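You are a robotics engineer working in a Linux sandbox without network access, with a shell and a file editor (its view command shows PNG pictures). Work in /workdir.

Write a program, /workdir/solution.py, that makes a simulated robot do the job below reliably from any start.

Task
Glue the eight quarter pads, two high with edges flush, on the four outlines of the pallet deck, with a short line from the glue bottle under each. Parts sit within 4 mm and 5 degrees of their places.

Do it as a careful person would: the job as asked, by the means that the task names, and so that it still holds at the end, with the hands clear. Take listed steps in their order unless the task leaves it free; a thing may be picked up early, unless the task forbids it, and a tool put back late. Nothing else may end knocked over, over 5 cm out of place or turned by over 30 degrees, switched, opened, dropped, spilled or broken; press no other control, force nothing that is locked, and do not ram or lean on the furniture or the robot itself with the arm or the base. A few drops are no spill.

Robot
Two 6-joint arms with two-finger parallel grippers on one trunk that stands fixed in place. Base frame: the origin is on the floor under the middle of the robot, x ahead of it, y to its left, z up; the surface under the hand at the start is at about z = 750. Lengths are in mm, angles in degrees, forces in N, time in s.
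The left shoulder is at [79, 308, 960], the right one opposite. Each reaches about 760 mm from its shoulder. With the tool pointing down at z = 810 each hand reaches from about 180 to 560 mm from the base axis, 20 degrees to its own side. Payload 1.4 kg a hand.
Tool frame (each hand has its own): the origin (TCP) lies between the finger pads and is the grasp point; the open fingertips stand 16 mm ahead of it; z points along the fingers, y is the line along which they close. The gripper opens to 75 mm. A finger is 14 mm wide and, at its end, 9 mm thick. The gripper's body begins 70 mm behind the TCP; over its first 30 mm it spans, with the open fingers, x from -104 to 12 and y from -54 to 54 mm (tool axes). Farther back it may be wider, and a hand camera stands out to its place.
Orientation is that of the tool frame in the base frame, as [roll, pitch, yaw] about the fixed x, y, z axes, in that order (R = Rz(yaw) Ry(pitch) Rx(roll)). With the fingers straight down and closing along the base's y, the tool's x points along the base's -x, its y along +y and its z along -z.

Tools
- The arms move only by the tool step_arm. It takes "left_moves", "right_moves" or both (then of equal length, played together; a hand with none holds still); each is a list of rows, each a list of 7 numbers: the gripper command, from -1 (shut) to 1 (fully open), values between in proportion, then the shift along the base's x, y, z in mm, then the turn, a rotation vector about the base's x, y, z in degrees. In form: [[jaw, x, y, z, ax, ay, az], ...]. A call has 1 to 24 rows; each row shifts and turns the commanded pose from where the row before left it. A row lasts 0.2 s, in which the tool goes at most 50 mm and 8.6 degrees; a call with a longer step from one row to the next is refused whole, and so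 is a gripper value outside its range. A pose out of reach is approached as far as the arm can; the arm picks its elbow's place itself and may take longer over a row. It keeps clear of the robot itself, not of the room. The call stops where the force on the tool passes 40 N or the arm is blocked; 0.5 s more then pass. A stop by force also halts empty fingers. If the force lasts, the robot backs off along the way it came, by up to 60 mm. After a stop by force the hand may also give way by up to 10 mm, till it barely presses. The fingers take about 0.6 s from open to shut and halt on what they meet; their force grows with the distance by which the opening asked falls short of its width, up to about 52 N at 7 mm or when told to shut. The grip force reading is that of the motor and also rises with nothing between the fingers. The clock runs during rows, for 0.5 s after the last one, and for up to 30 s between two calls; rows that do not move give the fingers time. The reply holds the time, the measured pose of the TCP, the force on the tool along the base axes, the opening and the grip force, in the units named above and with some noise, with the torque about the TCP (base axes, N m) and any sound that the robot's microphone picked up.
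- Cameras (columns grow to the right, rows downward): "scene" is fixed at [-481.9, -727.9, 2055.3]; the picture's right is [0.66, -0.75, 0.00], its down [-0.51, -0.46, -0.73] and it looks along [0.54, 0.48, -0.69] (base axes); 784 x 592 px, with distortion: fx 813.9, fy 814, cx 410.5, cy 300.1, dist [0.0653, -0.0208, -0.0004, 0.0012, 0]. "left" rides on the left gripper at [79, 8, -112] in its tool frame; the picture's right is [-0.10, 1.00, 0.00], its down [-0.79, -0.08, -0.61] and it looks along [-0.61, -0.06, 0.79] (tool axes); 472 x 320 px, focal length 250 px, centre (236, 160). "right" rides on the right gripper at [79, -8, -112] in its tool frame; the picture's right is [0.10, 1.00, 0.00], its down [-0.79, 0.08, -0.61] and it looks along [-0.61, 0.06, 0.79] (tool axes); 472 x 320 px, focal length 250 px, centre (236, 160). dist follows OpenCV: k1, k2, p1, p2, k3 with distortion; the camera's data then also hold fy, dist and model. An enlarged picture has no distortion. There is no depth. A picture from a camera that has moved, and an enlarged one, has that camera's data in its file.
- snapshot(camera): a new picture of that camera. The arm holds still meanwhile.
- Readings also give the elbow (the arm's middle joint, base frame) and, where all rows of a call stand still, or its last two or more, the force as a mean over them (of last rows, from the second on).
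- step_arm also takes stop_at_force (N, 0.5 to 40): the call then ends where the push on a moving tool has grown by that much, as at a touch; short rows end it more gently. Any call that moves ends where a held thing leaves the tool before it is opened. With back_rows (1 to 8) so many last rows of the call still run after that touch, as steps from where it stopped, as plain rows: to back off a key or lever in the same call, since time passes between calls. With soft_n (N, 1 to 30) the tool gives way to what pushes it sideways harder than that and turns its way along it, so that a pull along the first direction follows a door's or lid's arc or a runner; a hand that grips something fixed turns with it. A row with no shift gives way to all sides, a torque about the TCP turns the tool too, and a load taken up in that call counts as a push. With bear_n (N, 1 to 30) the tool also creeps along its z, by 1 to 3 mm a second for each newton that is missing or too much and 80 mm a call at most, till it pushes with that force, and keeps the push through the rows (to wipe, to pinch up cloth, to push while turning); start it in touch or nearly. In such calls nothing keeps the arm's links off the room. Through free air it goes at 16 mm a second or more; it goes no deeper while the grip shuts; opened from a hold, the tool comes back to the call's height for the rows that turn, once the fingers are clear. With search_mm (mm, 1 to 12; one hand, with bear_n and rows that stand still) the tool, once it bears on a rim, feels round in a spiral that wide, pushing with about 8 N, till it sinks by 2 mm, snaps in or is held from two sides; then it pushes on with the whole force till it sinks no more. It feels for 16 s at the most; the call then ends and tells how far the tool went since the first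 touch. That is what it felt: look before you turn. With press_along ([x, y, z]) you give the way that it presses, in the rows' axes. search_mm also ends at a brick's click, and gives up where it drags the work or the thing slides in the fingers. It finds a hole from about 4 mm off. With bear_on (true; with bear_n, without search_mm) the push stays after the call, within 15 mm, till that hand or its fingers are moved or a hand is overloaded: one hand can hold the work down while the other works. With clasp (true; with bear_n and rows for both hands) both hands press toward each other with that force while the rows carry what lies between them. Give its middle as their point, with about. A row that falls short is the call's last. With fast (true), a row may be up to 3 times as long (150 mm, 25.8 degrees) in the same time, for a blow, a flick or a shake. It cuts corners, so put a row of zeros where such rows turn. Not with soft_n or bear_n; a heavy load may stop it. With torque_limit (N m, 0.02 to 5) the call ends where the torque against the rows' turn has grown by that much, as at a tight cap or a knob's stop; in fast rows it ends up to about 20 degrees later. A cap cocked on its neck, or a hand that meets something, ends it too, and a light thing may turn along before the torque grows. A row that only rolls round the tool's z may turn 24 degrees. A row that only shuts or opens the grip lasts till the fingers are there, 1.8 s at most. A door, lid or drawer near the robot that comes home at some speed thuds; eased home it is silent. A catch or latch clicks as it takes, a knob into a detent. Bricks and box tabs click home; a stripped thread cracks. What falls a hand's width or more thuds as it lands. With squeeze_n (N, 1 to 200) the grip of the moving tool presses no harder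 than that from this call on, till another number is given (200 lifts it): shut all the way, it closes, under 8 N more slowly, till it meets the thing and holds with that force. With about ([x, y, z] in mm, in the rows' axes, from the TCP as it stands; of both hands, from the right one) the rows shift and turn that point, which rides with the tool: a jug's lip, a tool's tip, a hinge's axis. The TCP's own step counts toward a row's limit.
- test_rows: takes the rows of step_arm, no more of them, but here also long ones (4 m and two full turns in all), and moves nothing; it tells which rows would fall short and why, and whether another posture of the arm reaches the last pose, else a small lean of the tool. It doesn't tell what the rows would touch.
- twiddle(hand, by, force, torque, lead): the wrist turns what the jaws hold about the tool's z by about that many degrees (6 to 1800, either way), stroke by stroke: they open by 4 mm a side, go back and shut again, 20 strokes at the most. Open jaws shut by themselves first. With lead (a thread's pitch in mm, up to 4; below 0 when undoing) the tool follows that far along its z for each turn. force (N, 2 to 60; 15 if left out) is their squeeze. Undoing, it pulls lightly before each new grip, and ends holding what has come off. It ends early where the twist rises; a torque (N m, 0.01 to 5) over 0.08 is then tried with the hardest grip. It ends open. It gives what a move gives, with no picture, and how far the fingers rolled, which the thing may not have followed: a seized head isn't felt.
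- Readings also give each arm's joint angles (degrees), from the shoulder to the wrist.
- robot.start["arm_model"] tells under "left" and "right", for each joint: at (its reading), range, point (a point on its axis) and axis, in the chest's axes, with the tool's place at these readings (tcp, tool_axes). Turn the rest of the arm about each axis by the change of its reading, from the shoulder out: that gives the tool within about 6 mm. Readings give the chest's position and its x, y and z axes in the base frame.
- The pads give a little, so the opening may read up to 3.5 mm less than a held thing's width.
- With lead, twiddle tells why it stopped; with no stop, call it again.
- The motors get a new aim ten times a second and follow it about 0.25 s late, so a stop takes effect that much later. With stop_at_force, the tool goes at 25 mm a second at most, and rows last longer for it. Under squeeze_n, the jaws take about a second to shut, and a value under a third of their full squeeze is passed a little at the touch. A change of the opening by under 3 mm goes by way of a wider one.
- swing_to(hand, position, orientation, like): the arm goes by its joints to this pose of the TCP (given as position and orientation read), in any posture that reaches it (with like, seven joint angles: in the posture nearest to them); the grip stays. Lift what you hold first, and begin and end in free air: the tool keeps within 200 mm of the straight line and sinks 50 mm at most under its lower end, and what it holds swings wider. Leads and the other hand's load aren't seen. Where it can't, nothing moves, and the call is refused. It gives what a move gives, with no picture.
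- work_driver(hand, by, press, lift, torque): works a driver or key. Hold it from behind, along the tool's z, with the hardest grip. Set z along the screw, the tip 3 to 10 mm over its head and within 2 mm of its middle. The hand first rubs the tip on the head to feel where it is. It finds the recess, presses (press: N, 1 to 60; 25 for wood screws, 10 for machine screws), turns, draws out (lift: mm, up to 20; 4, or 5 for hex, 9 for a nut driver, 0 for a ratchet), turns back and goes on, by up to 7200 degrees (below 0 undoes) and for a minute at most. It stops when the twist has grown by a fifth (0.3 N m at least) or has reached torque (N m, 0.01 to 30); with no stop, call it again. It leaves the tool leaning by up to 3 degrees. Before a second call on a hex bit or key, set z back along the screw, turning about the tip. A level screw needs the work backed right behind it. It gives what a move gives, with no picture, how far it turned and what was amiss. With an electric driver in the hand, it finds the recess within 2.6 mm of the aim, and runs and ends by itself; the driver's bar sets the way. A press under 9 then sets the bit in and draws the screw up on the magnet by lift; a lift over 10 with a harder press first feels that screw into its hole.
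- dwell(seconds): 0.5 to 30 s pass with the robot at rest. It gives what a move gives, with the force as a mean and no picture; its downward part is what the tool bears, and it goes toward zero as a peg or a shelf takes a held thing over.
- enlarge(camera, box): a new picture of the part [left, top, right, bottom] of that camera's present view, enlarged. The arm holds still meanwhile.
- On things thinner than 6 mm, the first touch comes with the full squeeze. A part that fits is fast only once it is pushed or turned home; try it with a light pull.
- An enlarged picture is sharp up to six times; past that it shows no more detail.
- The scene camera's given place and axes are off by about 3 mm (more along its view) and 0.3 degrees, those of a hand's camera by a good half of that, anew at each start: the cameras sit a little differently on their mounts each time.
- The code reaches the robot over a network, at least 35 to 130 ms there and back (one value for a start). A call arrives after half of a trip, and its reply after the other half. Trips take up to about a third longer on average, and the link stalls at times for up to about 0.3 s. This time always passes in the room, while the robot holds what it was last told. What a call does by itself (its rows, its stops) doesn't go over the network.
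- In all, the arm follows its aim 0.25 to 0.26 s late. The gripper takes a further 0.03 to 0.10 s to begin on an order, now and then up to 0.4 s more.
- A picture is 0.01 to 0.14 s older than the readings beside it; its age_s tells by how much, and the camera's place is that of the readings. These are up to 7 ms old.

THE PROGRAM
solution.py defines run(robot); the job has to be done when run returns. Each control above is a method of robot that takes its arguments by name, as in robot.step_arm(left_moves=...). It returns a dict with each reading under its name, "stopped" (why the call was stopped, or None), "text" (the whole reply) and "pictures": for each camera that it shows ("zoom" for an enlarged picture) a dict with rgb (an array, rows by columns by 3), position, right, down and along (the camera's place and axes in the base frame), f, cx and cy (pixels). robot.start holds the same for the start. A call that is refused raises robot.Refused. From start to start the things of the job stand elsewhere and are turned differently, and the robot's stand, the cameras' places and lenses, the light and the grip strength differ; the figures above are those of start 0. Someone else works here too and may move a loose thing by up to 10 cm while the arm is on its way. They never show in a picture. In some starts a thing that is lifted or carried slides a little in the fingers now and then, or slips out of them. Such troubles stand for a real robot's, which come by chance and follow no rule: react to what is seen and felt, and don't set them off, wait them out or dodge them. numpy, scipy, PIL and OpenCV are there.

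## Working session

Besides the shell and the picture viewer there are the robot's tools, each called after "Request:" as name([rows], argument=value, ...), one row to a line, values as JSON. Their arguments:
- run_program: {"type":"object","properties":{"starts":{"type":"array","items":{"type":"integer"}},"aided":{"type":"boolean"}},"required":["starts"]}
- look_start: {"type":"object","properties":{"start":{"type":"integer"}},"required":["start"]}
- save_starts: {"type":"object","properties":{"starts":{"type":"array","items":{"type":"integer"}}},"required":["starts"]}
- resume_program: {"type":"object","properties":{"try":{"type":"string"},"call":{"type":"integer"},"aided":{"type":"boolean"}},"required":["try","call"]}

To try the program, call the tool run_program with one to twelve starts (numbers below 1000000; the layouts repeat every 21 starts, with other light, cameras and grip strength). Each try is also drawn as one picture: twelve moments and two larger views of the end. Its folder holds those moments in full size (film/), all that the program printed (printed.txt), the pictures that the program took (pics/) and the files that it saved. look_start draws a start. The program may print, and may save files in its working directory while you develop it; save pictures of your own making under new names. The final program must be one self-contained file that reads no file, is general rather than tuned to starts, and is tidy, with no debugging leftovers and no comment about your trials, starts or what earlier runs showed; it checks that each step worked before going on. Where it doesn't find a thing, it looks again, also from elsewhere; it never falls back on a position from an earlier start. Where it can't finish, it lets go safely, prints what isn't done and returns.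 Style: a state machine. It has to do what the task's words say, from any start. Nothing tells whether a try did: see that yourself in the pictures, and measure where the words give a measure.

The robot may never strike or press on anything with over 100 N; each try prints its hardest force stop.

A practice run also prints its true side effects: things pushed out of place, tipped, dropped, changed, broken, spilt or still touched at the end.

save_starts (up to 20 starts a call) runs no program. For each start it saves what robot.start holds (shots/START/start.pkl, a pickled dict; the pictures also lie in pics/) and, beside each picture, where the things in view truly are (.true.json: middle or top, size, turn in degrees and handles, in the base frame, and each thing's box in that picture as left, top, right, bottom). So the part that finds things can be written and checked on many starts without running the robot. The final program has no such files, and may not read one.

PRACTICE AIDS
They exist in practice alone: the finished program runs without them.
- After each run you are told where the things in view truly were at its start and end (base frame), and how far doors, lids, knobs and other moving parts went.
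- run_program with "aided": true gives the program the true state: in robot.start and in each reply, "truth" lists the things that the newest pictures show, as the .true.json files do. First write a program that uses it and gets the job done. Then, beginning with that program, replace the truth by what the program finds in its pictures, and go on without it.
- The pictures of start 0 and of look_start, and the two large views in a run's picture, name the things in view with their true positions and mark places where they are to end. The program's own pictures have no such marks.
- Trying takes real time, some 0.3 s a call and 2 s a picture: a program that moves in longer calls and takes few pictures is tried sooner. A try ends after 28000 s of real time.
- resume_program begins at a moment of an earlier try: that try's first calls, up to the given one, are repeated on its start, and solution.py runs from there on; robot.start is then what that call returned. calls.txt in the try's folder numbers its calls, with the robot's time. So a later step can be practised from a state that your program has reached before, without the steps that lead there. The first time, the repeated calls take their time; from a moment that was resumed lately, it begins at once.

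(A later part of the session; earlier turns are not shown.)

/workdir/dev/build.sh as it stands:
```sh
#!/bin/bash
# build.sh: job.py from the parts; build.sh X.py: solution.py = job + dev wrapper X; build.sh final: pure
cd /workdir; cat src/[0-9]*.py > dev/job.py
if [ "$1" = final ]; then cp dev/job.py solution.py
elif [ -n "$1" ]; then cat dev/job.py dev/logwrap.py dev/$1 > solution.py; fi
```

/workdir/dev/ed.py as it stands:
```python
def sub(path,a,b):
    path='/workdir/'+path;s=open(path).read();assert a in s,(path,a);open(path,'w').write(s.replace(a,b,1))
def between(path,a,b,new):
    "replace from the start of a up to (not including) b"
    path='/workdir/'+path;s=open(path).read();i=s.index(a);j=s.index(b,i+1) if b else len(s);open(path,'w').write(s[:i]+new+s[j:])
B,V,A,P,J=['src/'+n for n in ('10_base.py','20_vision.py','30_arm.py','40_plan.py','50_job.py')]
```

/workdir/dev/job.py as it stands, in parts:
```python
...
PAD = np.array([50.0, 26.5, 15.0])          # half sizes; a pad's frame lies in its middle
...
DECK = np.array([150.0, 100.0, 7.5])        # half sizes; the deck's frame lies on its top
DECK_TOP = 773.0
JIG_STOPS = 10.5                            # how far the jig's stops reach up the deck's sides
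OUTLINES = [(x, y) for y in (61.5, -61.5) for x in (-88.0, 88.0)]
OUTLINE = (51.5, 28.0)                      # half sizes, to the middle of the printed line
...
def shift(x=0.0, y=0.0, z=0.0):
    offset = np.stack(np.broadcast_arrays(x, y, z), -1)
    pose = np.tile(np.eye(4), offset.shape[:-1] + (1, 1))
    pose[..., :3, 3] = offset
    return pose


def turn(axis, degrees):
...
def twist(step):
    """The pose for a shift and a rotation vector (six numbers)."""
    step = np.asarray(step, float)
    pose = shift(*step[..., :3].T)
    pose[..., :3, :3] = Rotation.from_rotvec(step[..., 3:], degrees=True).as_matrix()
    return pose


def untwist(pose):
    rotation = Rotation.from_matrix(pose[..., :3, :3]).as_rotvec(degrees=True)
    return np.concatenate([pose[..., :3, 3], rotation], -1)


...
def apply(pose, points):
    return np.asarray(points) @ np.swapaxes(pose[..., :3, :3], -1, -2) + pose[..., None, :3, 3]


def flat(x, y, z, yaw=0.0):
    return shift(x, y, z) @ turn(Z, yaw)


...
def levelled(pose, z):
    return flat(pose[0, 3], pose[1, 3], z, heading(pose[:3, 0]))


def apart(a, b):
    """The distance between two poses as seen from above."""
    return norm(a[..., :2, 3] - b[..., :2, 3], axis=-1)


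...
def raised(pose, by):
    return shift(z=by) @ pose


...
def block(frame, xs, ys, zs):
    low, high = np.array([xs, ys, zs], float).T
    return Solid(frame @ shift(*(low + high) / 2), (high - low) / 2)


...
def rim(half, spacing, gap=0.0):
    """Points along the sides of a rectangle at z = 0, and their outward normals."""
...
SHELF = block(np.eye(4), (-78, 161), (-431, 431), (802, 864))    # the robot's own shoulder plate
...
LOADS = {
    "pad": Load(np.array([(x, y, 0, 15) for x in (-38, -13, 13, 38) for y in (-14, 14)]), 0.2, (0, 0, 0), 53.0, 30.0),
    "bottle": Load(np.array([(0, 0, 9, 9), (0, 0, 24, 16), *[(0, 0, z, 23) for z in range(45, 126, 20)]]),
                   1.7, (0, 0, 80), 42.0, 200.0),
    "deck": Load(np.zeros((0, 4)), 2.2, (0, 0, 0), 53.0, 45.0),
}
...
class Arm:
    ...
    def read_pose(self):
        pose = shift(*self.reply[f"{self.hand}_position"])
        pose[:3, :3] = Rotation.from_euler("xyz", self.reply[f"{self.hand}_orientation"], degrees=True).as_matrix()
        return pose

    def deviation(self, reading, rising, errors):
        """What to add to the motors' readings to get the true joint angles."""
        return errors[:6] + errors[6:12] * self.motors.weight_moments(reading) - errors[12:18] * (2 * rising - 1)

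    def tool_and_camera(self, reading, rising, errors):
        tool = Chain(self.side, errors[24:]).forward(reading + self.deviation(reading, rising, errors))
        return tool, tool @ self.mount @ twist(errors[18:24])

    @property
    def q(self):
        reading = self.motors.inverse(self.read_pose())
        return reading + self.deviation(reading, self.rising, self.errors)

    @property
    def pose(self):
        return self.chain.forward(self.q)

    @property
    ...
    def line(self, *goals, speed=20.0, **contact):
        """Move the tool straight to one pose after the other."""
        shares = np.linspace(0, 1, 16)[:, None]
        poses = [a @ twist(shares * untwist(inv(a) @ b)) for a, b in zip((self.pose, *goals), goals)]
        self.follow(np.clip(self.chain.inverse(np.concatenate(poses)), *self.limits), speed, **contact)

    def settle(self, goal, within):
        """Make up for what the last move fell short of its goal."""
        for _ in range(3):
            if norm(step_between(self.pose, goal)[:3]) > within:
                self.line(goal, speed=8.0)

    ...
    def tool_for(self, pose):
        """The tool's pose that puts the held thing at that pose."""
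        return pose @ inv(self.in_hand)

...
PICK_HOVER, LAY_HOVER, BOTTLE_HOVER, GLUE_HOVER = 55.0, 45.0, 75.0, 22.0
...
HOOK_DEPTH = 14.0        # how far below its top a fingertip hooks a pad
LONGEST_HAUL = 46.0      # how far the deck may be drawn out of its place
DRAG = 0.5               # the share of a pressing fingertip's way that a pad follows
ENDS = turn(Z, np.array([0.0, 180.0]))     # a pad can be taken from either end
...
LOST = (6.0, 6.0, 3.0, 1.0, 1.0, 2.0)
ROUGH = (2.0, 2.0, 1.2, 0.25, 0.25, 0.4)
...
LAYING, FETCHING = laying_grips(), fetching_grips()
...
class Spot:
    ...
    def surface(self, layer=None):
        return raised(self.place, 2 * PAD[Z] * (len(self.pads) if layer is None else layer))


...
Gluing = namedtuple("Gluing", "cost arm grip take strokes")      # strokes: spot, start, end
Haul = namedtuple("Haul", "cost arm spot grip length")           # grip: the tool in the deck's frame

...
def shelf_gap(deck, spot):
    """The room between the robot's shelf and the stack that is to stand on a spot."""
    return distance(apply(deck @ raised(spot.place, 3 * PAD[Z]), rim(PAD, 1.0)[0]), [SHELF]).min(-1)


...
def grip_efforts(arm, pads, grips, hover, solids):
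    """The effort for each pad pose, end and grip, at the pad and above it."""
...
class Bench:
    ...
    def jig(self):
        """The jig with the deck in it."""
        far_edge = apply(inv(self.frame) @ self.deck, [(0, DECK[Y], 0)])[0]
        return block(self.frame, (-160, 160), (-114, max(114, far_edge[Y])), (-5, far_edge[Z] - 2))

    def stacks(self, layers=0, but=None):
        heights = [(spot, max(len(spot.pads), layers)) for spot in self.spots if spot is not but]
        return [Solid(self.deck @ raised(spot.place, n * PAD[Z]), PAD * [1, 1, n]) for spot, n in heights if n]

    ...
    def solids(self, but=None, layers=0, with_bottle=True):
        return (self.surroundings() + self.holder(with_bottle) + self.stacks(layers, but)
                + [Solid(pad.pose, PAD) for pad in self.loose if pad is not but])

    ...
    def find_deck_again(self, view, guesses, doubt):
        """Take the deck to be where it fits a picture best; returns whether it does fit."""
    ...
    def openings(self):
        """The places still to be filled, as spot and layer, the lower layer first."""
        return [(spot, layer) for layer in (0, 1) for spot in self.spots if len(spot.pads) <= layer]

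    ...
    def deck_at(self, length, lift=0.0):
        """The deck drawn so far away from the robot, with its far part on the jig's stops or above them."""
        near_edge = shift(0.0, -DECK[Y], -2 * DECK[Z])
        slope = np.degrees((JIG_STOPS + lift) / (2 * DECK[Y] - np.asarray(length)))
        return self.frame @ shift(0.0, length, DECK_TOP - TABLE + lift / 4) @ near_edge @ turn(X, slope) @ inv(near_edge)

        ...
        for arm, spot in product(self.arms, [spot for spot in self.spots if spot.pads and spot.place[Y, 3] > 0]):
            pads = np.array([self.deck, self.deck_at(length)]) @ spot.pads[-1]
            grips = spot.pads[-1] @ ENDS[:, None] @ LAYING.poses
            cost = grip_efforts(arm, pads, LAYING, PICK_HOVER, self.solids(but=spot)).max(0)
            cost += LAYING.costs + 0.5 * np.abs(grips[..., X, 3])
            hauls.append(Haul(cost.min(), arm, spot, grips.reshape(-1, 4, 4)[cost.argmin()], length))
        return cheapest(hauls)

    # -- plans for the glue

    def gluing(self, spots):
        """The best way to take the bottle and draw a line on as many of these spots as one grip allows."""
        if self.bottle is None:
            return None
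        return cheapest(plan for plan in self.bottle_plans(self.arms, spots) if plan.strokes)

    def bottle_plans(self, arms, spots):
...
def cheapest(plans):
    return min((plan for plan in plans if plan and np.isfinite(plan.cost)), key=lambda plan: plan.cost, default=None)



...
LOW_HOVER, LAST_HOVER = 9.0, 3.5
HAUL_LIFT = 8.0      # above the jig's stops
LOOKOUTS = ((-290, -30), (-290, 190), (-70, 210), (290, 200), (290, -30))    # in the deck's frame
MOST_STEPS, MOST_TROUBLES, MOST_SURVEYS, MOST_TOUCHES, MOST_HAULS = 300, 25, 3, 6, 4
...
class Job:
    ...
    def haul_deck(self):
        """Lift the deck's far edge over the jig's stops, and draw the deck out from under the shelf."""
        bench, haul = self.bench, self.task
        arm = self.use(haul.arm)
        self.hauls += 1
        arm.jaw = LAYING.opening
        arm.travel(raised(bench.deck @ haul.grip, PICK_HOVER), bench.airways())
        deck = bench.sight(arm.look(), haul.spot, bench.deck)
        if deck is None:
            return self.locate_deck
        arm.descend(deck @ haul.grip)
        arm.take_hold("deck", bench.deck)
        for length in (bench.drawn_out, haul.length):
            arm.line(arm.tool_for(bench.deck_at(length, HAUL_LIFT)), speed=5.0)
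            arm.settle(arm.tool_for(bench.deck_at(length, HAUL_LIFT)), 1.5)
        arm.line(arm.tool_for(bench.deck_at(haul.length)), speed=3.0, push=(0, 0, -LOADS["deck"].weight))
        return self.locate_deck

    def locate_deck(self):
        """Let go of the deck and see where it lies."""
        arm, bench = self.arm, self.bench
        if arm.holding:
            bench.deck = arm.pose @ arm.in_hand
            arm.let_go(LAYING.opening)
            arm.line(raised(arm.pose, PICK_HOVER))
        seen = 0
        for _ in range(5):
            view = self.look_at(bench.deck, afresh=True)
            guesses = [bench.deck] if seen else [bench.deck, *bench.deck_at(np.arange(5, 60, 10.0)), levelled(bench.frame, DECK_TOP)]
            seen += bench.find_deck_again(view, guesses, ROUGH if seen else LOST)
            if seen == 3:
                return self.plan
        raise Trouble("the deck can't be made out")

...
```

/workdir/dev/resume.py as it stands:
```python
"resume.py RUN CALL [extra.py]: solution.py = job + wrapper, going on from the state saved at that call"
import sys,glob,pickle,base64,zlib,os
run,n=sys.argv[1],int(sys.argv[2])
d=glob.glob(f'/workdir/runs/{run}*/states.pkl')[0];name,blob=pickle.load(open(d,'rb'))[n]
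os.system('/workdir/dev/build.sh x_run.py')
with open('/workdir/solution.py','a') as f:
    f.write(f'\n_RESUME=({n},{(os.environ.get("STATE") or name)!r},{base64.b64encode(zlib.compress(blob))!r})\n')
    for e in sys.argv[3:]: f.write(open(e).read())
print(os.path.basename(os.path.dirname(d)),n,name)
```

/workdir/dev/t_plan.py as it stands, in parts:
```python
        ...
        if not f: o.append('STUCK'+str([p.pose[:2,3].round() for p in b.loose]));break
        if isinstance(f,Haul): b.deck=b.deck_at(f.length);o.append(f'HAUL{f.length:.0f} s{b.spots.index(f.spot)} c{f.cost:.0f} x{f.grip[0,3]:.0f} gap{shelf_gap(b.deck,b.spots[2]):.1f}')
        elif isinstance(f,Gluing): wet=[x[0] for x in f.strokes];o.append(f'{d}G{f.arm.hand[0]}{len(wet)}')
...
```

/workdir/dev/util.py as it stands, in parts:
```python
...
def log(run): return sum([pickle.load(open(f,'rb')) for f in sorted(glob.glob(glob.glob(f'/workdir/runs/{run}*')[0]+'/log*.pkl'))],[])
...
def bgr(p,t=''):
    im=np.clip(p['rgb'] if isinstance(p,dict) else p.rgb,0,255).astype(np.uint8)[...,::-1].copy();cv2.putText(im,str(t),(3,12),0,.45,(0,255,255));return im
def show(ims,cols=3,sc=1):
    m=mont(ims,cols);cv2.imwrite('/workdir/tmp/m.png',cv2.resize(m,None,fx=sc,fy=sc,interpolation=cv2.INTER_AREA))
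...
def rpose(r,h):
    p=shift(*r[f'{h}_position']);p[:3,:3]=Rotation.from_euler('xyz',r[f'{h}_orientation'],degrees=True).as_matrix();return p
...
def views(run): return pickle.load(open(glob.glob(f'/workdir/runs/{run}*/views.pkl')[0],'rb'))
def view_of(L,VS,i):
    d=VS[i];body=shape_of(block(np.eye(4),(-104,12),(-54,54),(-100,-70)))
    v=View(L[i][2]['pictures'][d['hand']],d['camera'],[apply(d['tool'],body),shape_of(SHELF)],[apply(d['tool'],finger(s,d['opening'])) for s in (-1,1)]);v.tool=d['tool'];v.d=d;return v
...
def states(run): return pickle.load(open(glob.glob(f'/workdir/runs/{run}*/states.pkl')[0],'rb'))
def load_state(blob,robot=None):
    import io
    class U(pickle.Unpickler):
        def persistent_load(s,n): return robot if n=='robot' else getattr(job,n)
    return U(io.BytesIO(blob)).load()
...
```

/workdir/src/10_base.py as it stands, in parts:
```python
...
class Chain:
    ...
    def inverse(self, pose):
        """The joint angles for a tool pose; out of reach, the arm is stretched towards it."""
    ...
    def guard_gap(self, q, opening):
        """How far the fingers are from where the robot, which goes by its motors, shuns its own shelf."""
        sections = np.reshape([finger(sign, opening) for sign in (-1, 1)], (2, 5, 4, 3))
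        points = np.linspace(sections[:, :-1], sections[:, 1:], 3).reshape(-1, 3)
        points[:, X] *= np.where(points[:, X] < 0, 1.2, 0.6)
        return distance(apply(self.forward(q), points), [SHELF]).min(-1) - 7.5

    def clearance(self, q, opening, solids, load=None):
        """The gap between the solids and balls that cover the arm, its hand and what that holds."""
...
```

```bash
cd /workdir/dev; cat > /tmp/e4.py <<'EOF'
from ed import *
sub(B,'''JIG_STOPS = 10.5                            # how far the jig's stops reach up the deck's sides
''','''PROPPED = 4.4                               # the deck's slope with its far part on the jig's stops
''')
sub(P,'''raised(spot.place, 3 * PAD[Z]), rim(PAD, 1.0)[0]), [SHELF]).min(-1)
''','''spot.surface(2), rim(PAD, 1.0)[0]), [SHELF]).min(-1)


def propped(deck, slope, rise=0.0):
    """The deck sloping up from its near edge, which is on the jig's floor or so far above it."""
    return levelled(deck @ NEAR_EDGE, DECK_TOP - 2 * DECK[Z] + rise) @ turn(X, slope) @ inv(NEAR_EDGE)
''')
sub(P,'''LONGEST_HAUL = 46.0      # how far the deck may be drawn out of its place
''','''LONGEST_HAUL = 58.0      # how far one end of the deck may be drawn out; its middle goes less than 5 cm
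NEAR_EDGE = shift(0.0, -DECK[Y], -2 * DECK[Z])     # in the deck's frame
''')
sub(P,'''"cost arm spot grip length")           # grip''','''"cost arm spot grip goal")             # grip''')
between(P,'''    @property
    def drawn_out''','''    # -- plans for the glue''','''    def deck_at(self, length, end):
        """The deck with one end (-1 or 1) drawn so far away from the robot, and the other half as far."""
        way = flat(0.0, 0.75 * length, 0.0, end * np.degrees(length / (4 * DECK[X])))
        return propped(self.frame @ NEAR_EDGE @ way @ inv(NEAR_EDGE), PROPPED)

    def haul(self):
        """The best way to draw the deck clear of the shelf, with one of its far stacks for a handle."""
        covered = min((spot for spot, _ in self.openings()), key=lambda spot: shelf_gap(self.deck, spot))
        if shelf_gap(self.deck, covered) > 2:
            return None
        goals = [self.deck_at(length, np.sign(covered.place[X, 3])) for length in np.linspace(20, LONGEST_HAUL, 9)]
        goal, hauls = next((goal for goal in goals if shelf_gap(goal, covered) > 18), goals[-1]), []
        for arm, spot in product(self.arms, [spot for spot in self.spots if spot.pads and spot.place[Y, 3] > 0]):
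            pads = np.array([self.deck, goal]) @ spot.pads[-1]
            grips = spot.pads[-1] @ ENDS[:, None] @ LAYING.poses
            cost = grip_efforts(arm, pads, LAYING, PICK_HOVER, self.solids(but=spot)).max(0)
            cost += LAYING.costs + 0.5 * np.abs(grips[..., X, 3])
            hauls.append(Haul(cost.min(), arm, spot, grips.reshape(-1, 4, 4)[cost.argmin()], goal))
        return cheapest(hauls)

''')
sub(P,'''        far_edge = apply(inv(self.frame) @ self.deck, [(0, DECK[Y], 0)])[0]
        return block(self.frame, (-160, 160), (-114, max(114, far_edge[Y])), (-5, far_edge[Z] - 2))
''','''        corners = np.vstack([apply(inv(self.frame) @ self.deck, rim(DECK, 300.0)[0]), (-160, -114, -3), (160, 114, 0)])
        return block(self.frame, *np.array([corners.min(0), corners.max(0)]).T - [[0], [0], [2]])
''')
between(J,'''        for length in (bench.drawn_out''','''        return self.locate_deck

    def locate''','''        for pose in (bench.deck, haul.goal):
            arm.line(arm.tool_for(propped(pose, PROPPED + 3.0, 3.0)), speed=5.0)
            arm.settle(arm.tool_for(propped(pose, PROPPED + 3.0, 3.0)), 1.5)
        arm.line(arm.tool_for(haul.goal), speed=3.0, push=(0, 0, -LOADS["deck"].weight))
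''')
sub(J,'''HAUL_LIFT = 8.0      # above the jig's stops
''','')
sub(J,'''        seen = 0
''','''        seen, home = 0, levelled(bench.frame, DECK_TOP)
        on_the_way = home @ twist(np.linspace(0, 1, 6)[:, None] * untwist(inv(home) @ self.task.goal))
''')
sub(J,'''            guesses = [bench.deck] if seen else [bench.deck, *bench.deck_at(np.arange(5, 60, 10.0)), levelled(bench.frame, DECK_TOP)]
            seen += bench.find_deck_again(view, guesses, ROUGH if seen else LOST)
''','''            seen += bench.find_deck_again(view, *(([bench.deck], ROUGH) if seen else ([bench.deck, *on_the_way], LOST)))
''')
sub('dev/t_plan.py',"b.deck=b.deck_at(f.length);o.append(f'HAUL{f.length:.0f}","b.deck=f.goal;o.append(f'HAUL{apart(f.goal,D):.0f}")
EOF
PYTHONPATH=. python /tmp/e4.py; ./build.sh; python lint.py job.py | tail -5; python t_plan.py 7 9 | cut -c1-300; python resume.py 028_start51 308
```

```text
unused promised in next_task
unused spot in preparation
unused globals {'run'}
unknown attrs {'pads', 'USUAL', 'place'}
unused attrs {'__init__'}
7 Gl3 l1 l6 l1 Gl3 l35 l11 l1 HAUL32 s1 c41 x76 gap21.0 Gl1 l51 Fl[560 526]15/12r15 Gl1 l1 | 1.3 5s
9 Gl3 l0 l5 l1 Gl3 l4 l8 l1 HAUL43 s0 c41 x-76 gap7.4 Fl[564 532]28/34 Gl1 l36 Gl1 l46 | 0.9 5s
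028_start51 308 plan
```

Request:
resume_program(try="028_start51", call=308)

```text
start 51: the program ran to its end; ended at 873 s after 200 calls; force stops 1, the hardest at 41 N; side effects: none; picture: runs/032_start51/film.png
truly, at the start (base frame, mm): quarter pad middle [374.0, 134.0, 765.0], turned 170.0 degrees; quarter pad middle [39.0, 506.0, 765.0], turned -167.0 degrees; quarter pad middle [493.0, 167.0, 765.0], turned -32.0 degrees; quarter pad middle [93.0, 613.0, 765.0], turned -58.0 degrees; quarter pad middle [528.0, 245.0, 765.0], turned -45.0 degrees; quarter pad middle [316.0, 593.0, 765.0], turned -61.0 degrees; quarter pad middle [564.0, 532.0, 765.0], turned 23.0 degrees; quarter pad middle [156.0, 717.0, 765.0], turned -41.0 degrees; corner post middle [39.0, 802.0, 821.0], turned -135.0 degrees; long wall middle [-100.0, 755.0, 808.0], turned -45.0 degrees; long wall middle [-77.0, 779.0, 808.0], turned -45.0 degrees; short wall middle [-147.0, 709.0, 808.0], turned -45.0 degrees; white divider middle [-124.0, 732.0, 800.0], turned -45.0 degrees; short wall middle [-170.0, 685.0, 808.0], turned -45.0 degrees; corner post middle [-4.0, 845.0, 821.0], turned 135.0 degrees; pallet deck middle [279.0, 378.0, 765.0], turned -45.0 degrees
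truly, at the end (base frame, mm): quarter pad middle [319.0, 288.0, 793.0], turned 130.0 degrees; quarter pad middle [296.0, 502.0, 830.0], turned -50.0 degrees; quarter pad middle [412.0, 367.0, 801.0], turned -50.0 degrees; quarter pad middle [299.0, 502.0, 800.0], turned -50.0 degrees; quarter pad middle [204.0, 424.0, 821.0], turned -50.0 degrees; quarter pad middle [317.0, 288.0, 823.0], turned 130.0 degrees; quarter pad middle [207.0, 425.0, 791.0], turned 130.0 degrees; quarter pad middle [412.0, 367.0, 832.0], turned 130.0 degrees; pallet deck middle [310.0, 397.0, 773.0], turned -50.0 degrees; foam-tipped glue bottle middle [468.0, 441.0, 839.0], turned -45.0 degrees; leaflet middle [359.0, 812.0, 883.0], turned -36.0 degrees; corner post middle [39.0, 802.0, 821.0], turned -135.0 degrees; long wall middle [-77.0, 779.0, 808.0], turned -45.0 degrees; long wall middle [-100.0, 755.0, 808.0], turned -45.0 degrees; corner post middle [-4.0, 845.0, 821.0], turned 135.0 degrees; white divider middle [-124.0, 732.0, 800.0], turned -45.0 degrees
lower_pad: the left arm was stopped: stopped in row 2 (left hand): the force on the tool passed its limit at 41 N (the readings are from after the stop); the commanded pose is now the measured one
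All eight pads are glued on.
cpu 14 time 873
```

```bash
cd /workdir; cut -c1-170 runs/032_start51/trace.txt | grep -v "hand \["
```

```text
 521.2 #308 == haul_deck left
 526.9 #311   sight [-1.   0.   0.2 -0.   0.2 -0. ] 96 99 err 
 544.1 #320 == locate_deck left
 554.9 #325   deck True [ 8.07 36.39 31.47  4.33 -0.42 -5.74] 219 233
 557.4 #327   deck True [ 7.1  35.91 30.55  4.32 -0.3  -5.68] 239 242
 565.2 #330   deck True [ 7.62 36.08 30.64  4.39 -0.27 -5.59] 175 185
 565.2 #330 == pick left [561. 531.] t28 b34 r0 y-0 -> [191. 643.] 90
 580.6 #339 == set_down left
 593.8 #347 == take_bottle left
 604.1 #353 == draw_lines left
 628.0 #362 == return_bottle left
 640.6 #371 == inspect_glue left
 645.0 #373   sight [ 1.4 -0.6  0.2 -0.1  0.2 -0.1] 194 194 err 
 645.0 #373   glue 47 366
 645.0 #373 == pick left [192. 641.] t-10 b-20 r0 y-0 -> 2 41
 656.8 #381 == gauge_pad left
 656.8 #382 == bring_pad left
 666.3 #385   sight [ 1.4  0.5  0.2 -0.  -0.  -0.2] 81 83 err [ 0.46  5.91 46.72 -0.79  1.35 -0.12]
 668.9 #387   sight [ 0.7  0.3  0.2  0.  -0.  -0.2] 66 69 err [ 4.09 10.73 11.01  1.62 -0.34 -0.15]
 671.0 #389 == lower_pad left
 677.2 #395 !! trouble the left arm was stopped: stopped in row 2 (left hand): the force on the tool passed its limit at 41 N (the readings are from after the stop); the 
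 677.2 #395 == recover left
 680.9 #397 == set_down left
 696.6 #405 == pick left [ 82. 534.] t-10 b-20 r0 y-0 -> 2 60
 709.8 #415 == gauge_pad left
 709.8 #416 == bring_pad left
 719.1 #419   sight [ 2.  -0.8  0.2 -0.  -0.  -0.2] 75 77 err [-3.64  2.18 44.77 -0.2   1.13  0.08]
 721.5 #421   sight [ 2.5 -0.4  0.3 -0.  -0.  -0.2] 48 59 err [ 1.31  7.46  6.83  2.36 -0.14  0.25]
 723.6 #423 == lower_pad left
 725.6 #426   sight [ 2.6 -2.4  0.3 -0.  -0.  -0.2] 33 43 err [ 1.24  4.78  3.41  0.91 -0.14  0.26]
 728.0 #429   sight [ 2.4 -3.8  0.3 -0.  -0.  -0.1] 35 38 err [ 0.37  1.81  0.08 -0.45  0.63 -0.01]
 728.0 #429 == fix_pad left
 741.4 #434 laid 2 [ 0.37  1.81 15.    0.    0.   -0.01]
 741.4 #434 == check_pad left
 741.4 #435   sight [ 0.  -4.6  0.7 -0.1  0.   0.6] 102 130 err 
 744.3 #437   sight [ 1.  -3.4  0.5 -0.1  0.2  0.8] 223 245 err 
 744.3 #437 == take_bottle left
 755.0 #443 == draw_lines left
 775.7 #452 == return_bottle left
 789.1 #462 == inspect_glue left
 792.2 #464   sight [ 1.6 -4.   0.3 -0.1  0.3  0.7] 124 152 err 
 793.7 #466   sight [ 1.7 -4.6  0.1 -0.1  0.2  0.6] 125 151 err 
 795.3 #468   sight [ 1.4 -4.8  0.1 -0.1  0.2  0.6] 123 153 err 
 796.8 #470   sight [ 1.2 -4.7  0.1 -0.1  0.3  0.6] 124 151 err 
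 801.0 #472   sight [ 0.8 -4.2 -0.3 -0.1 -0.   0.5] 88 128 err 
 801.0 #472   glue 40 312
 801.0 #472 == pick left [529. 246.] t10 b-20 r0 y-0 -> 2 66
 820.9 #484 == gauge_pad left
 820.9 #485 == bring_pad left
 825.8 #487   sight [ 0.3 -3.6 -0.  -0.  -0.   0.1] 51 69 err [-2.89  4.75 40.58  0.32  0.73 -0.39]
 828.3 #489   sight [ 0.2 -4.2 -0.1 -0.  -0.   0.2] 51 71 err [ 2.43  5.01  4.29  2.54  0.03 -0.03]
 830.5 #491 == lower_pad left
 831.5 #493   sight [ 0.  -4.  -0.1 -0.  -0.   0.3] 49 68 err [1.26 4.29 4.17 2.58 0.14 0.15]
 833.9 #496   sight [-0.1 -3.4 -0.1 -0.  -0.   0.4] 45 50 err [0.24 1.14 0.59 1.05 0.5  0.06]
 833.9 #496 == fix_pad left
 847.4 #501 laid 2 [ 0.24  1.14 45.    0.    0.    0.06]
 847.4 #501 == check_pad left
 847.4 #502   sight [ 0.8 -3.9 -0.6 -0.2 -0.1  0.5] 97 111 err 
 849.9 #504   sight [ 1.1 -4.   0.7 -0.1  0.1  0.5] 151 153 err 
 853.0 #506   sight [ 1.1 -4.1  1.  -0.1 -0.2  0.8] 281 287 err 
```

View /workdir/runs/032_start51/film.png

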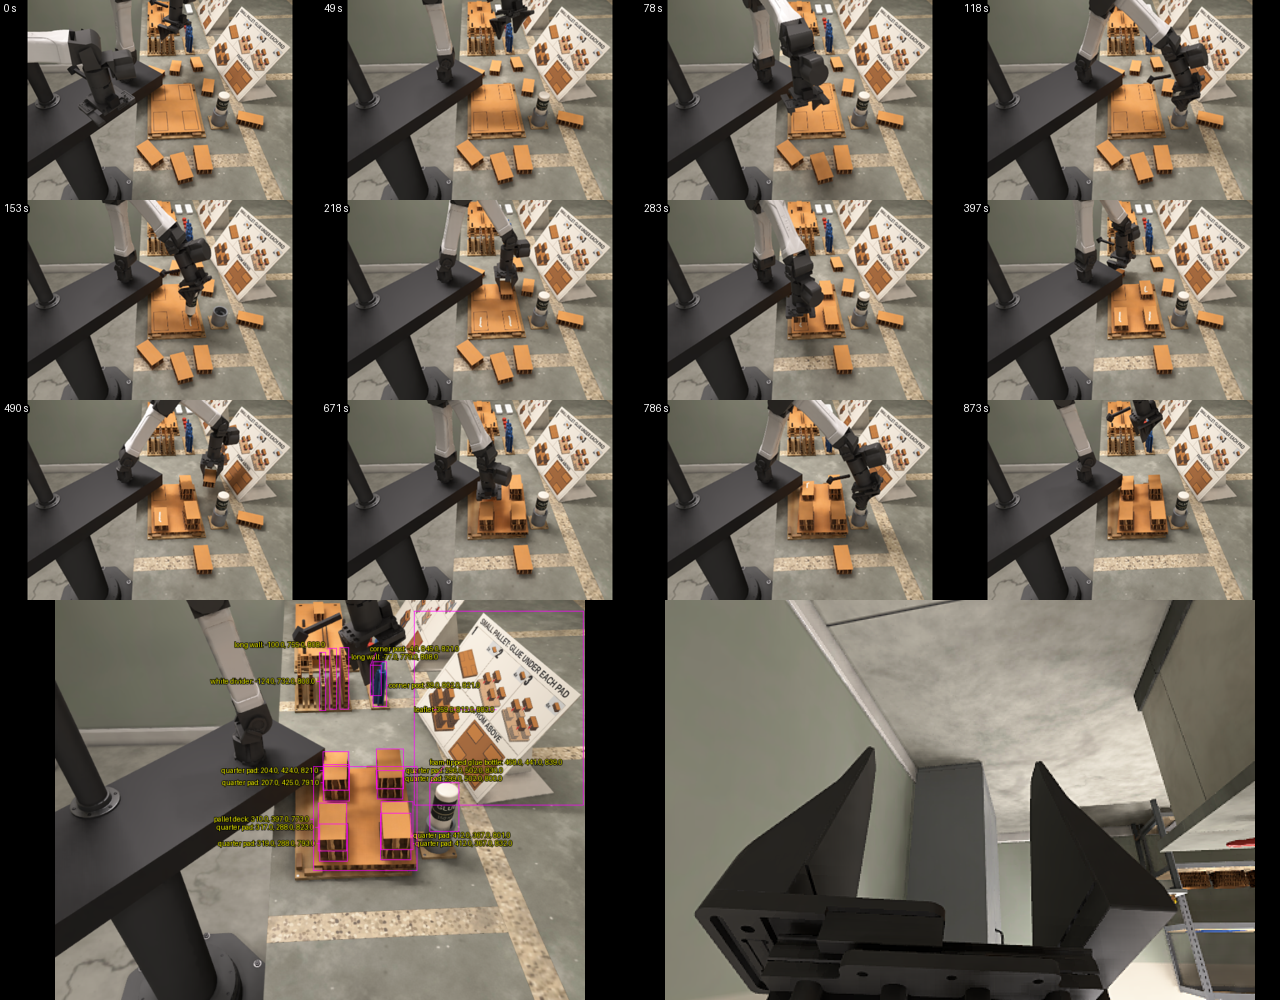

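```bash
cd /workdir/dev; python - <<'EOF'
from util import *
L=log('032_start51');VS=views('032_start51')
print(len(L))
for i in list(range(312,322))+list(range(384,398))+list(range(418,432)):
    n,k,r=L[i]
    if n=='step_arm': print(i,len(k['left_moves']),r['left_position'],r['left_orientation'],r['left_force'],r['left_joint angles'],np.array(k['left_moves'])[:,1:4].sum(0).round(1),r['text'].split('\n')[-1][:120] if 'chest' not in r['text'].split('\n')[-1] else '')
ims=[]
for i in (385,387,421,426,429,493):
    v=view_of(L,VS,i);ims.append(bgr(v,i))
show(ims,3)
EOF
```

```text
509
312 5 [269.1, 470.9, 858.0] [-179.9, -0.7, -50.0] [-0.1, 1.0, 1.1] [-49.0, 7.3, 0.0, 125.9, 46.8, 89.3, 81.1] [  6.6  -3.5 -20.6] 
313 3 [267.8, 472.3, 863.0] [-179.7, -0.4, -50.1] [-0.1, 0.3, -2.0] [-49.2, 6.5, 0.0, 125.5, 47.7, 89.5, 80.7] [-1.3  8.5 11.5] 
314 3 [267.9, 474.0, 860.2] [-179.5, -0.4, -50.1] [0.2, -1.1, 2.3] [-49.5, 7.0, 0.0, 125.7, 46.8, 89.5, 80.5] [ -4.   -3.5 -12.9] 
315 7 [266.8, 473.9, 826.5] [179.9, -0.3, -49.5] [-1.2, 0.4, 1.8] [-49.5, 11.5, 0.0, 129.3, 39.3, 89.7, 81.0] [ -0.4  -0.1 -32.5] 
316 2 [265.9, 473.2, 826.7] [179.7, -0.3, -49.5] [-0.4, -0.7, 1.6] [-49.5, 11.5, 0.0, 129.4, 39.5, 89.7, 80.9] [0. 0. 0.] 
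317 13 [262.2, 465.6, 852.2] [-172.4, -0.2, -49.9] [2.3, 1.8, -0.9] [-49.9, 0.0, 0.0, 135.8, 36.8, 88.5, 80.3] [-0.9 -9.1 32.4] 
318 3 [260.2, 465.8, 848.8] [-172.7, -0.1, -49.8] [-0.4, -0.5, 0.4] [-50.1, 0.3, 0.0, 136.3, 36.2, 88.7, 80.2] [-5.  -0.5 -8.5] 
319 14 [305.9, 490.9, 850.2] [-173.0, 0.1, -55.4] [-3.2, -1.7, -1.1] [-46.5, 11.4, 0.0, 123.4, 38.4, 88.6, 78.2] [49.6 25.3  5. ] 
320 9 [305.8, 490.4, 838.1] [-176.9, -0.1, -55.5] [-2.3, -1.5, 1.6] [-46.1, 15.7, 0.0, 120.8, 40.5, 89.2, 78.4] [ -0.5   0.5 -15.2] 
321 2 [306.1, 490.7, 836.6] [-177.1, -0.2, -55.5] [-2.1, -2.2, -0.3] [-46.1, 16.2, 0.0, 120.5, 40.5, 89.2, 78.4] [0. 0. 0.] 
384 16 [226.1, 410.3, 841.0] [178.3, -11.2, 124.6] [-1.0, -0.6, 1.3] [-12.5, -1.3, 0.0, 142.9, 41.1, 101.0, -67.8] [  11.7  -24.  -170.4] 
386 9 [233.8, 412.6, 806.2] [175.7, -9.6, 124.9] [0.8, -0.8, 5.6] [-13.0, 4.2, 0.0, 147.3, 28.0, 100.5, -68.6] [  8.8  -0.  -38.3] 
388 2 [234.2, 412.2, 806.3] [175.5, -9.4, 124.9] [1.2, 0.2, 3.3] [-12.9, 4.0, 0.0, 147.5, 27.8, 100.4, -68.5] [ 4.1 -0.3  3.5] 
389 2 [233.8, 412.4, 805.8] [175.7, -9.3, 124.9] [-1.6, -1.0, 6.6] [-13.1, 4.1, 0.0, 147.4, 27.8, 100.3, -68.6] [-4.1 -0.2 -4.1] 
390 2 [233.3, 411.1, 805.2] [177.0, -9.7, 124.5] [-3.9, 1.1, 18.1] [-12.9, 5.3, 0.0, 146.5, 29.0, 100.2, -68.5] [-5.9 -1.5 -6.4] 
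391 2 [232.6, 410.0, 802.1] [178.3, -9.0, 124.2] [-4.1, 1.6, 23.6] [-13.5, 6.3, 0.0, 146.1, 29.3, 99.1, -69.3] [-4.7  0.1 -5.8] 
392 2 [230.1, 409.5, 800.8] [179.9, -9.7, 124.1] [-3.6, 3.5, 29.0] [-13.5, 7.6, 0.0, 145.2, 30.5, 99.1, -69.1] [-7.9 -0.5 -2.9] 
393 2 [229.7, 409.5, 800.5] [-179.9, -9.7, 124.0] [-5.0, 2.5, 33.0] [-13.5, 7.7, 0.0, 145.2, 30.6, 99.1, -69.1] [-0.6  1.5 -2.8] 
394 2 [227.3, 408.8, 799.6] [-178.7, -10.1, 123.9] [-4.9, 2.7, 34.9] [-13.5, 8.5, 0.0, 144.7, 31.6, 99.1, -69.1] [-3.2  0.5 -2.1] 
395 2 [227.5, 406.7, 803.1] [-177.7, -9.4, 123.6] [-0.4, 0.3, 4.7] [-13.7, 8.1, 0.0, 143.8, 33.5, 98.0, -69.5] [-0.8  1.4 -1.5] stopped in row 2 (left hand): the force on the tool passed its limit at 41 N (the readings are from after the stop); the
397 10 [229.3, 408.7, 864.0] [-179.2, -9.5, 123.9] [-0.6, 0.4, -1.3] [-13.7, -3.3, 0.0, 137.8, 49.6, 98.6, -69.4] [ 4.6  2.1 68.2] stops so far: 1, the hardest at 41 N
418 14 [220.2, 409.7, 841.5] [177.1, -11.4, 125.0] [0.1, -0.1, 2.0] [-12.2, -3.5, 0.0, 144.9, 40.4, 101.6, -67.3] [  -5.6  -58.4 -228.3] stops so far: 1, the hardest at 41 N
420 8 [230.2, 410.8, 804.4] [174.4, -10.2, 125.5] [-0.7, 0.4, 2.0] [-12.0, 3.5, 0.0, 149.1, 26.2, 101.5, -67.2] [ 11.   -1.5 -36.5] stops so far: 1, the hardest at 41 N
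422 2 [230.4, 410.3, 804.3] [174.4, -10.1, 125.5] [-1.1, 3.3, -0.8] [-11.9, 3.5, 0.0, 149.1, 26.3, 101.5, -67.1] [ 2.5 -1.9  3. ] stops so far: 1, the hardest at 41 N
423 2 [230.6, 410.0, 804.3] [174.4, -10.0, 125.5] [1.8, 2.0, -1.9] [-11.9, 3.4, 0.0, 149.1, 26.3, 101.3, -67.1] [-0.4 -1.2 -0.5] stops so far: 1, the hardest at 41 N
424 2 [229.2, 409.3, 803.8] [174.8, -10.0, 125.4] [-1.8, 1.4, 2.1] [-11.9, 3.6, 0.0, 149.1, 26.5, 101.2, -67.0] [-4.3 -1.8 -4.8] stops so far: 1, the hardest at 41 N
425 2 [226.8, 408.1, 800.6] [175.9, -10.1, 125.3] [-2.8, 1.7, 0.7] [-11.9, 4.6, 0.0, 149.1, 26.5, 100.9, -67.0] [ 0.6 -0.5 -3. ] stops so far: 1, the hardest at 41 N
427 2 [225.5, 406.9, 800.2] [176.3, -10.2, 125.2] [-1.2, 0.8, -0.4] [-11.8, 4.7, 0.0, 149.1, 26.7, 100.8, -66.9] [-2.  -1.3  1.4] stops so far: 1, the hardest at 41 N
428 3 [222.7, 406.3, 796.6] [177.4, -10.8, 124.9] [-2.2, 0.9, 6.5] [-11.7, 6.1, 0.0, 149.0, 26.8, 100.9, -66.8] [-5.5 -0.4 -6.7] stops so far: 1, the hardest at 41 N
431 2 [222.8, 405.9, 796.4] [177.6, -10.7, 124.9] [-3.5, 0.0, 6.0] [-11.7, 6.2, 0.0, 148.9, 26.9, 100.8, -66.8] [-0.4 -2.4 -2.1] stops so far: 1, the hardest at 41 N
```

View /workdir/tmp/m.png

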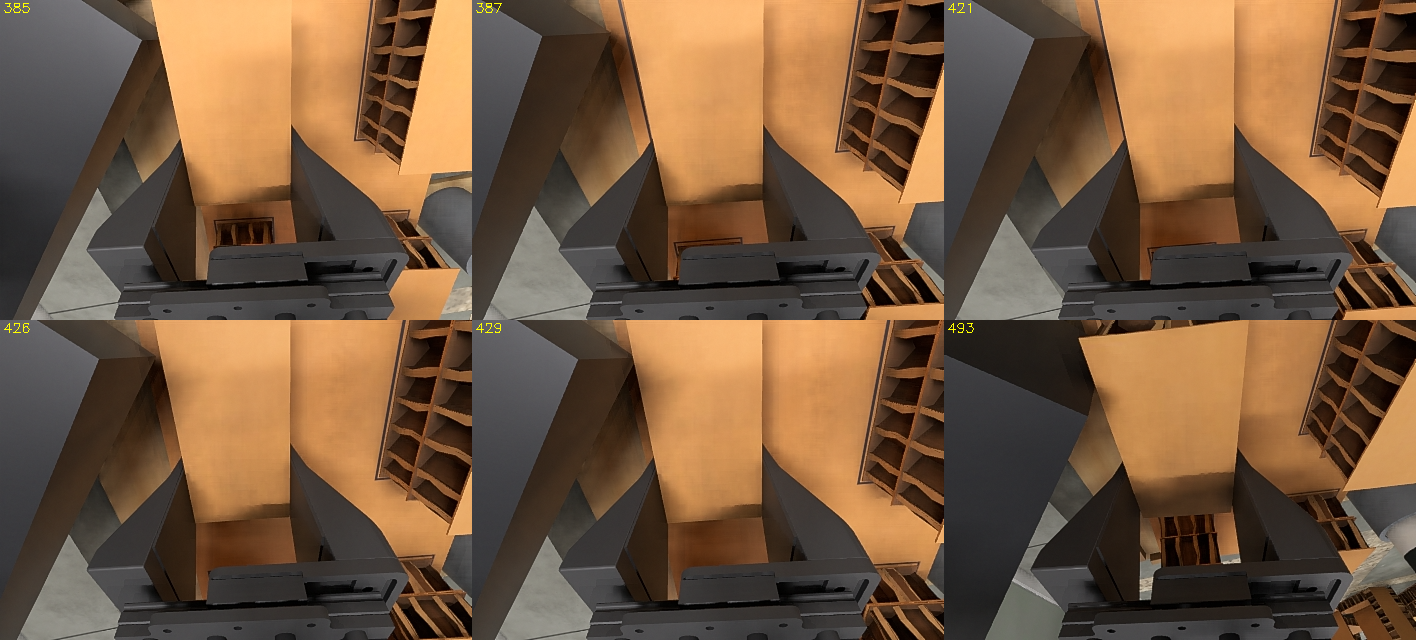

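```bash
cd /workdir/dev; python - <<'EOF'
from util import *
L=log('032_start51');VS=views('032_start51')
for i in (384,386,388,389,390,391,392,393,394,424,425,427,428,431):
    r=L[i][2];F=np.array(r['left_force']);M=np.array(r['left_moment'])*1000;P=rpose(r,'left')
    p=np.cross(F,M)/(F@F);print(i,F,M,'point base',P[:3,3]+p,'tool',P[:3,:3].T@p,'dir',P[:3,:3].T@F/norm(F))
J=load_state(states('032_start51')[382][1]);a=J.arms[0];b=J.bench
for i in (386,394,425,428):
    a.reply=L[i][2];q=a.q[None]
    print(i,[a.chain.clearance(q,53,[s]).round(1)[0] for s in [SHELF]+b.stacks()],a.motors.guard_gap(a.motors.inverse(a.read_pose())[None],53),a.pose[:3,3])
print(J.task.cost)
EOF
```

```text
384 [-1.  -0.6  1.3] [-20.  10.  10.] point base [219.87 405.05 833.79] tool [-2.17 -8.31  6.68] dir [ 0.19 -0.64 -0.74]
386 [ 0.8 -0.8  5.6] [-650. -180.  -30.] point base [265.42 301.82 785.86] tool [-110.82  -37.49   -0.92] dir [-0.03  0.11 -0.99]
388 [1.2 0.2 3.3] [-390.  -50.  -60.] point base [246.57 313.98 807.76] tool [-86.22 -44.68 -19.31] dir [ 0.01  0.39 -0.92]
389 [-1.6 -1.   6.6] [-520. -140.  -40.] point base [254.26 338.21 799.52] tool [-72.62 -25.18  -7.44] dir [ 0.17 -0.2  -0.96]
390 [-3.9  1.1 18.1] [-1830.  -830.  -150.] point base [276.49 313.12 820.46] tool [-101.13  -18.16  -33.77] dir [ 0.33 -0.09 -0.94]
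391 [-4.1  1.6 23.6] [-2570. -1140.  -100.] point base [279.   304.05 817.34] tool [-109.93  -20.19  -33.46] dir [ 0.3  -0.08 -0.95]
392 [-3.6  3.5 29. ] [-2940. -1350.  -240.] point base [274.33 310.07 818.29] tool [-102.65  -19.06  -35.32] dir [ 0.33 -0.03 -0.94]
393 [-5.   2.5 33. ] [-3360. -1540.  -190.] point base [274.64 309.67 814.87] tool [-103.93  -18.62  -32.31] dir [ 0.31 -0.08 -0.95]
394 [-4.9  2.7 34.9] [-3470. -1680.  -170.] point base [273.86 311.2  813.69] tool [-102.85  -16.52  -32.26] dir [ 0.31 -0.09 -0.95]
424 [-1.8  1.4  2.1] [-50. -40. -10.] point base [236.48 396.5  818.58] tool [-11.86   0.08 -17.16] dir [ 0.81 -0.16 -0.56]
425 [-2.8  1.7  0.7] [ 50.  20. -50.] point base [217.98 398.74 788.03] tool [ -4.7  -13.43  10.99] dir [ 0.92 -0.38 -0.08]
427 [-1.2  0.8 -0.4] [ 30. -60. -20.] point base [207.64 390.83 821.63] tool [  1.   -22.41 -23.09] dir [ 0.84 -0.37  0.4 ]
428 [-2.2  0.9  6.5] [-190. -300.  -40.] point base [262.66 378.68 813.95] tool [-41.46  18.11 -24.77] dir [ 0.46 -0.15 -0.88]
431 [-3.5  0.   6. ] [-130. -420.  -80.] point base [275.03 383.93 826.87] tool [-41.41  31.86 -37.53] dir [ 0.44 -0.38 -0.81]
386 [np.float64(21.3), np.float64(42.7), np.float64(37.8), np.float64(17.8)] [20.7] [229.39 412.67 805.08]
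394 [np.float64(20.6), np.float64(40.5), np.float64(31.6), np.float64(9.5)] [19.64] [223.29 408.92 798.7 ]
425 [np.float64(14.3), np.float64(49.2), np.float64(40.2), np.float64(12.0)] [13.45] [222.55 408.16 799.55]
428 [np.float64(12.0), np.float64(48.8), np.float64(39.8), np.float64(7.3)] [10.95] [218.6  406.37 795.65]
40.807759730240825
```

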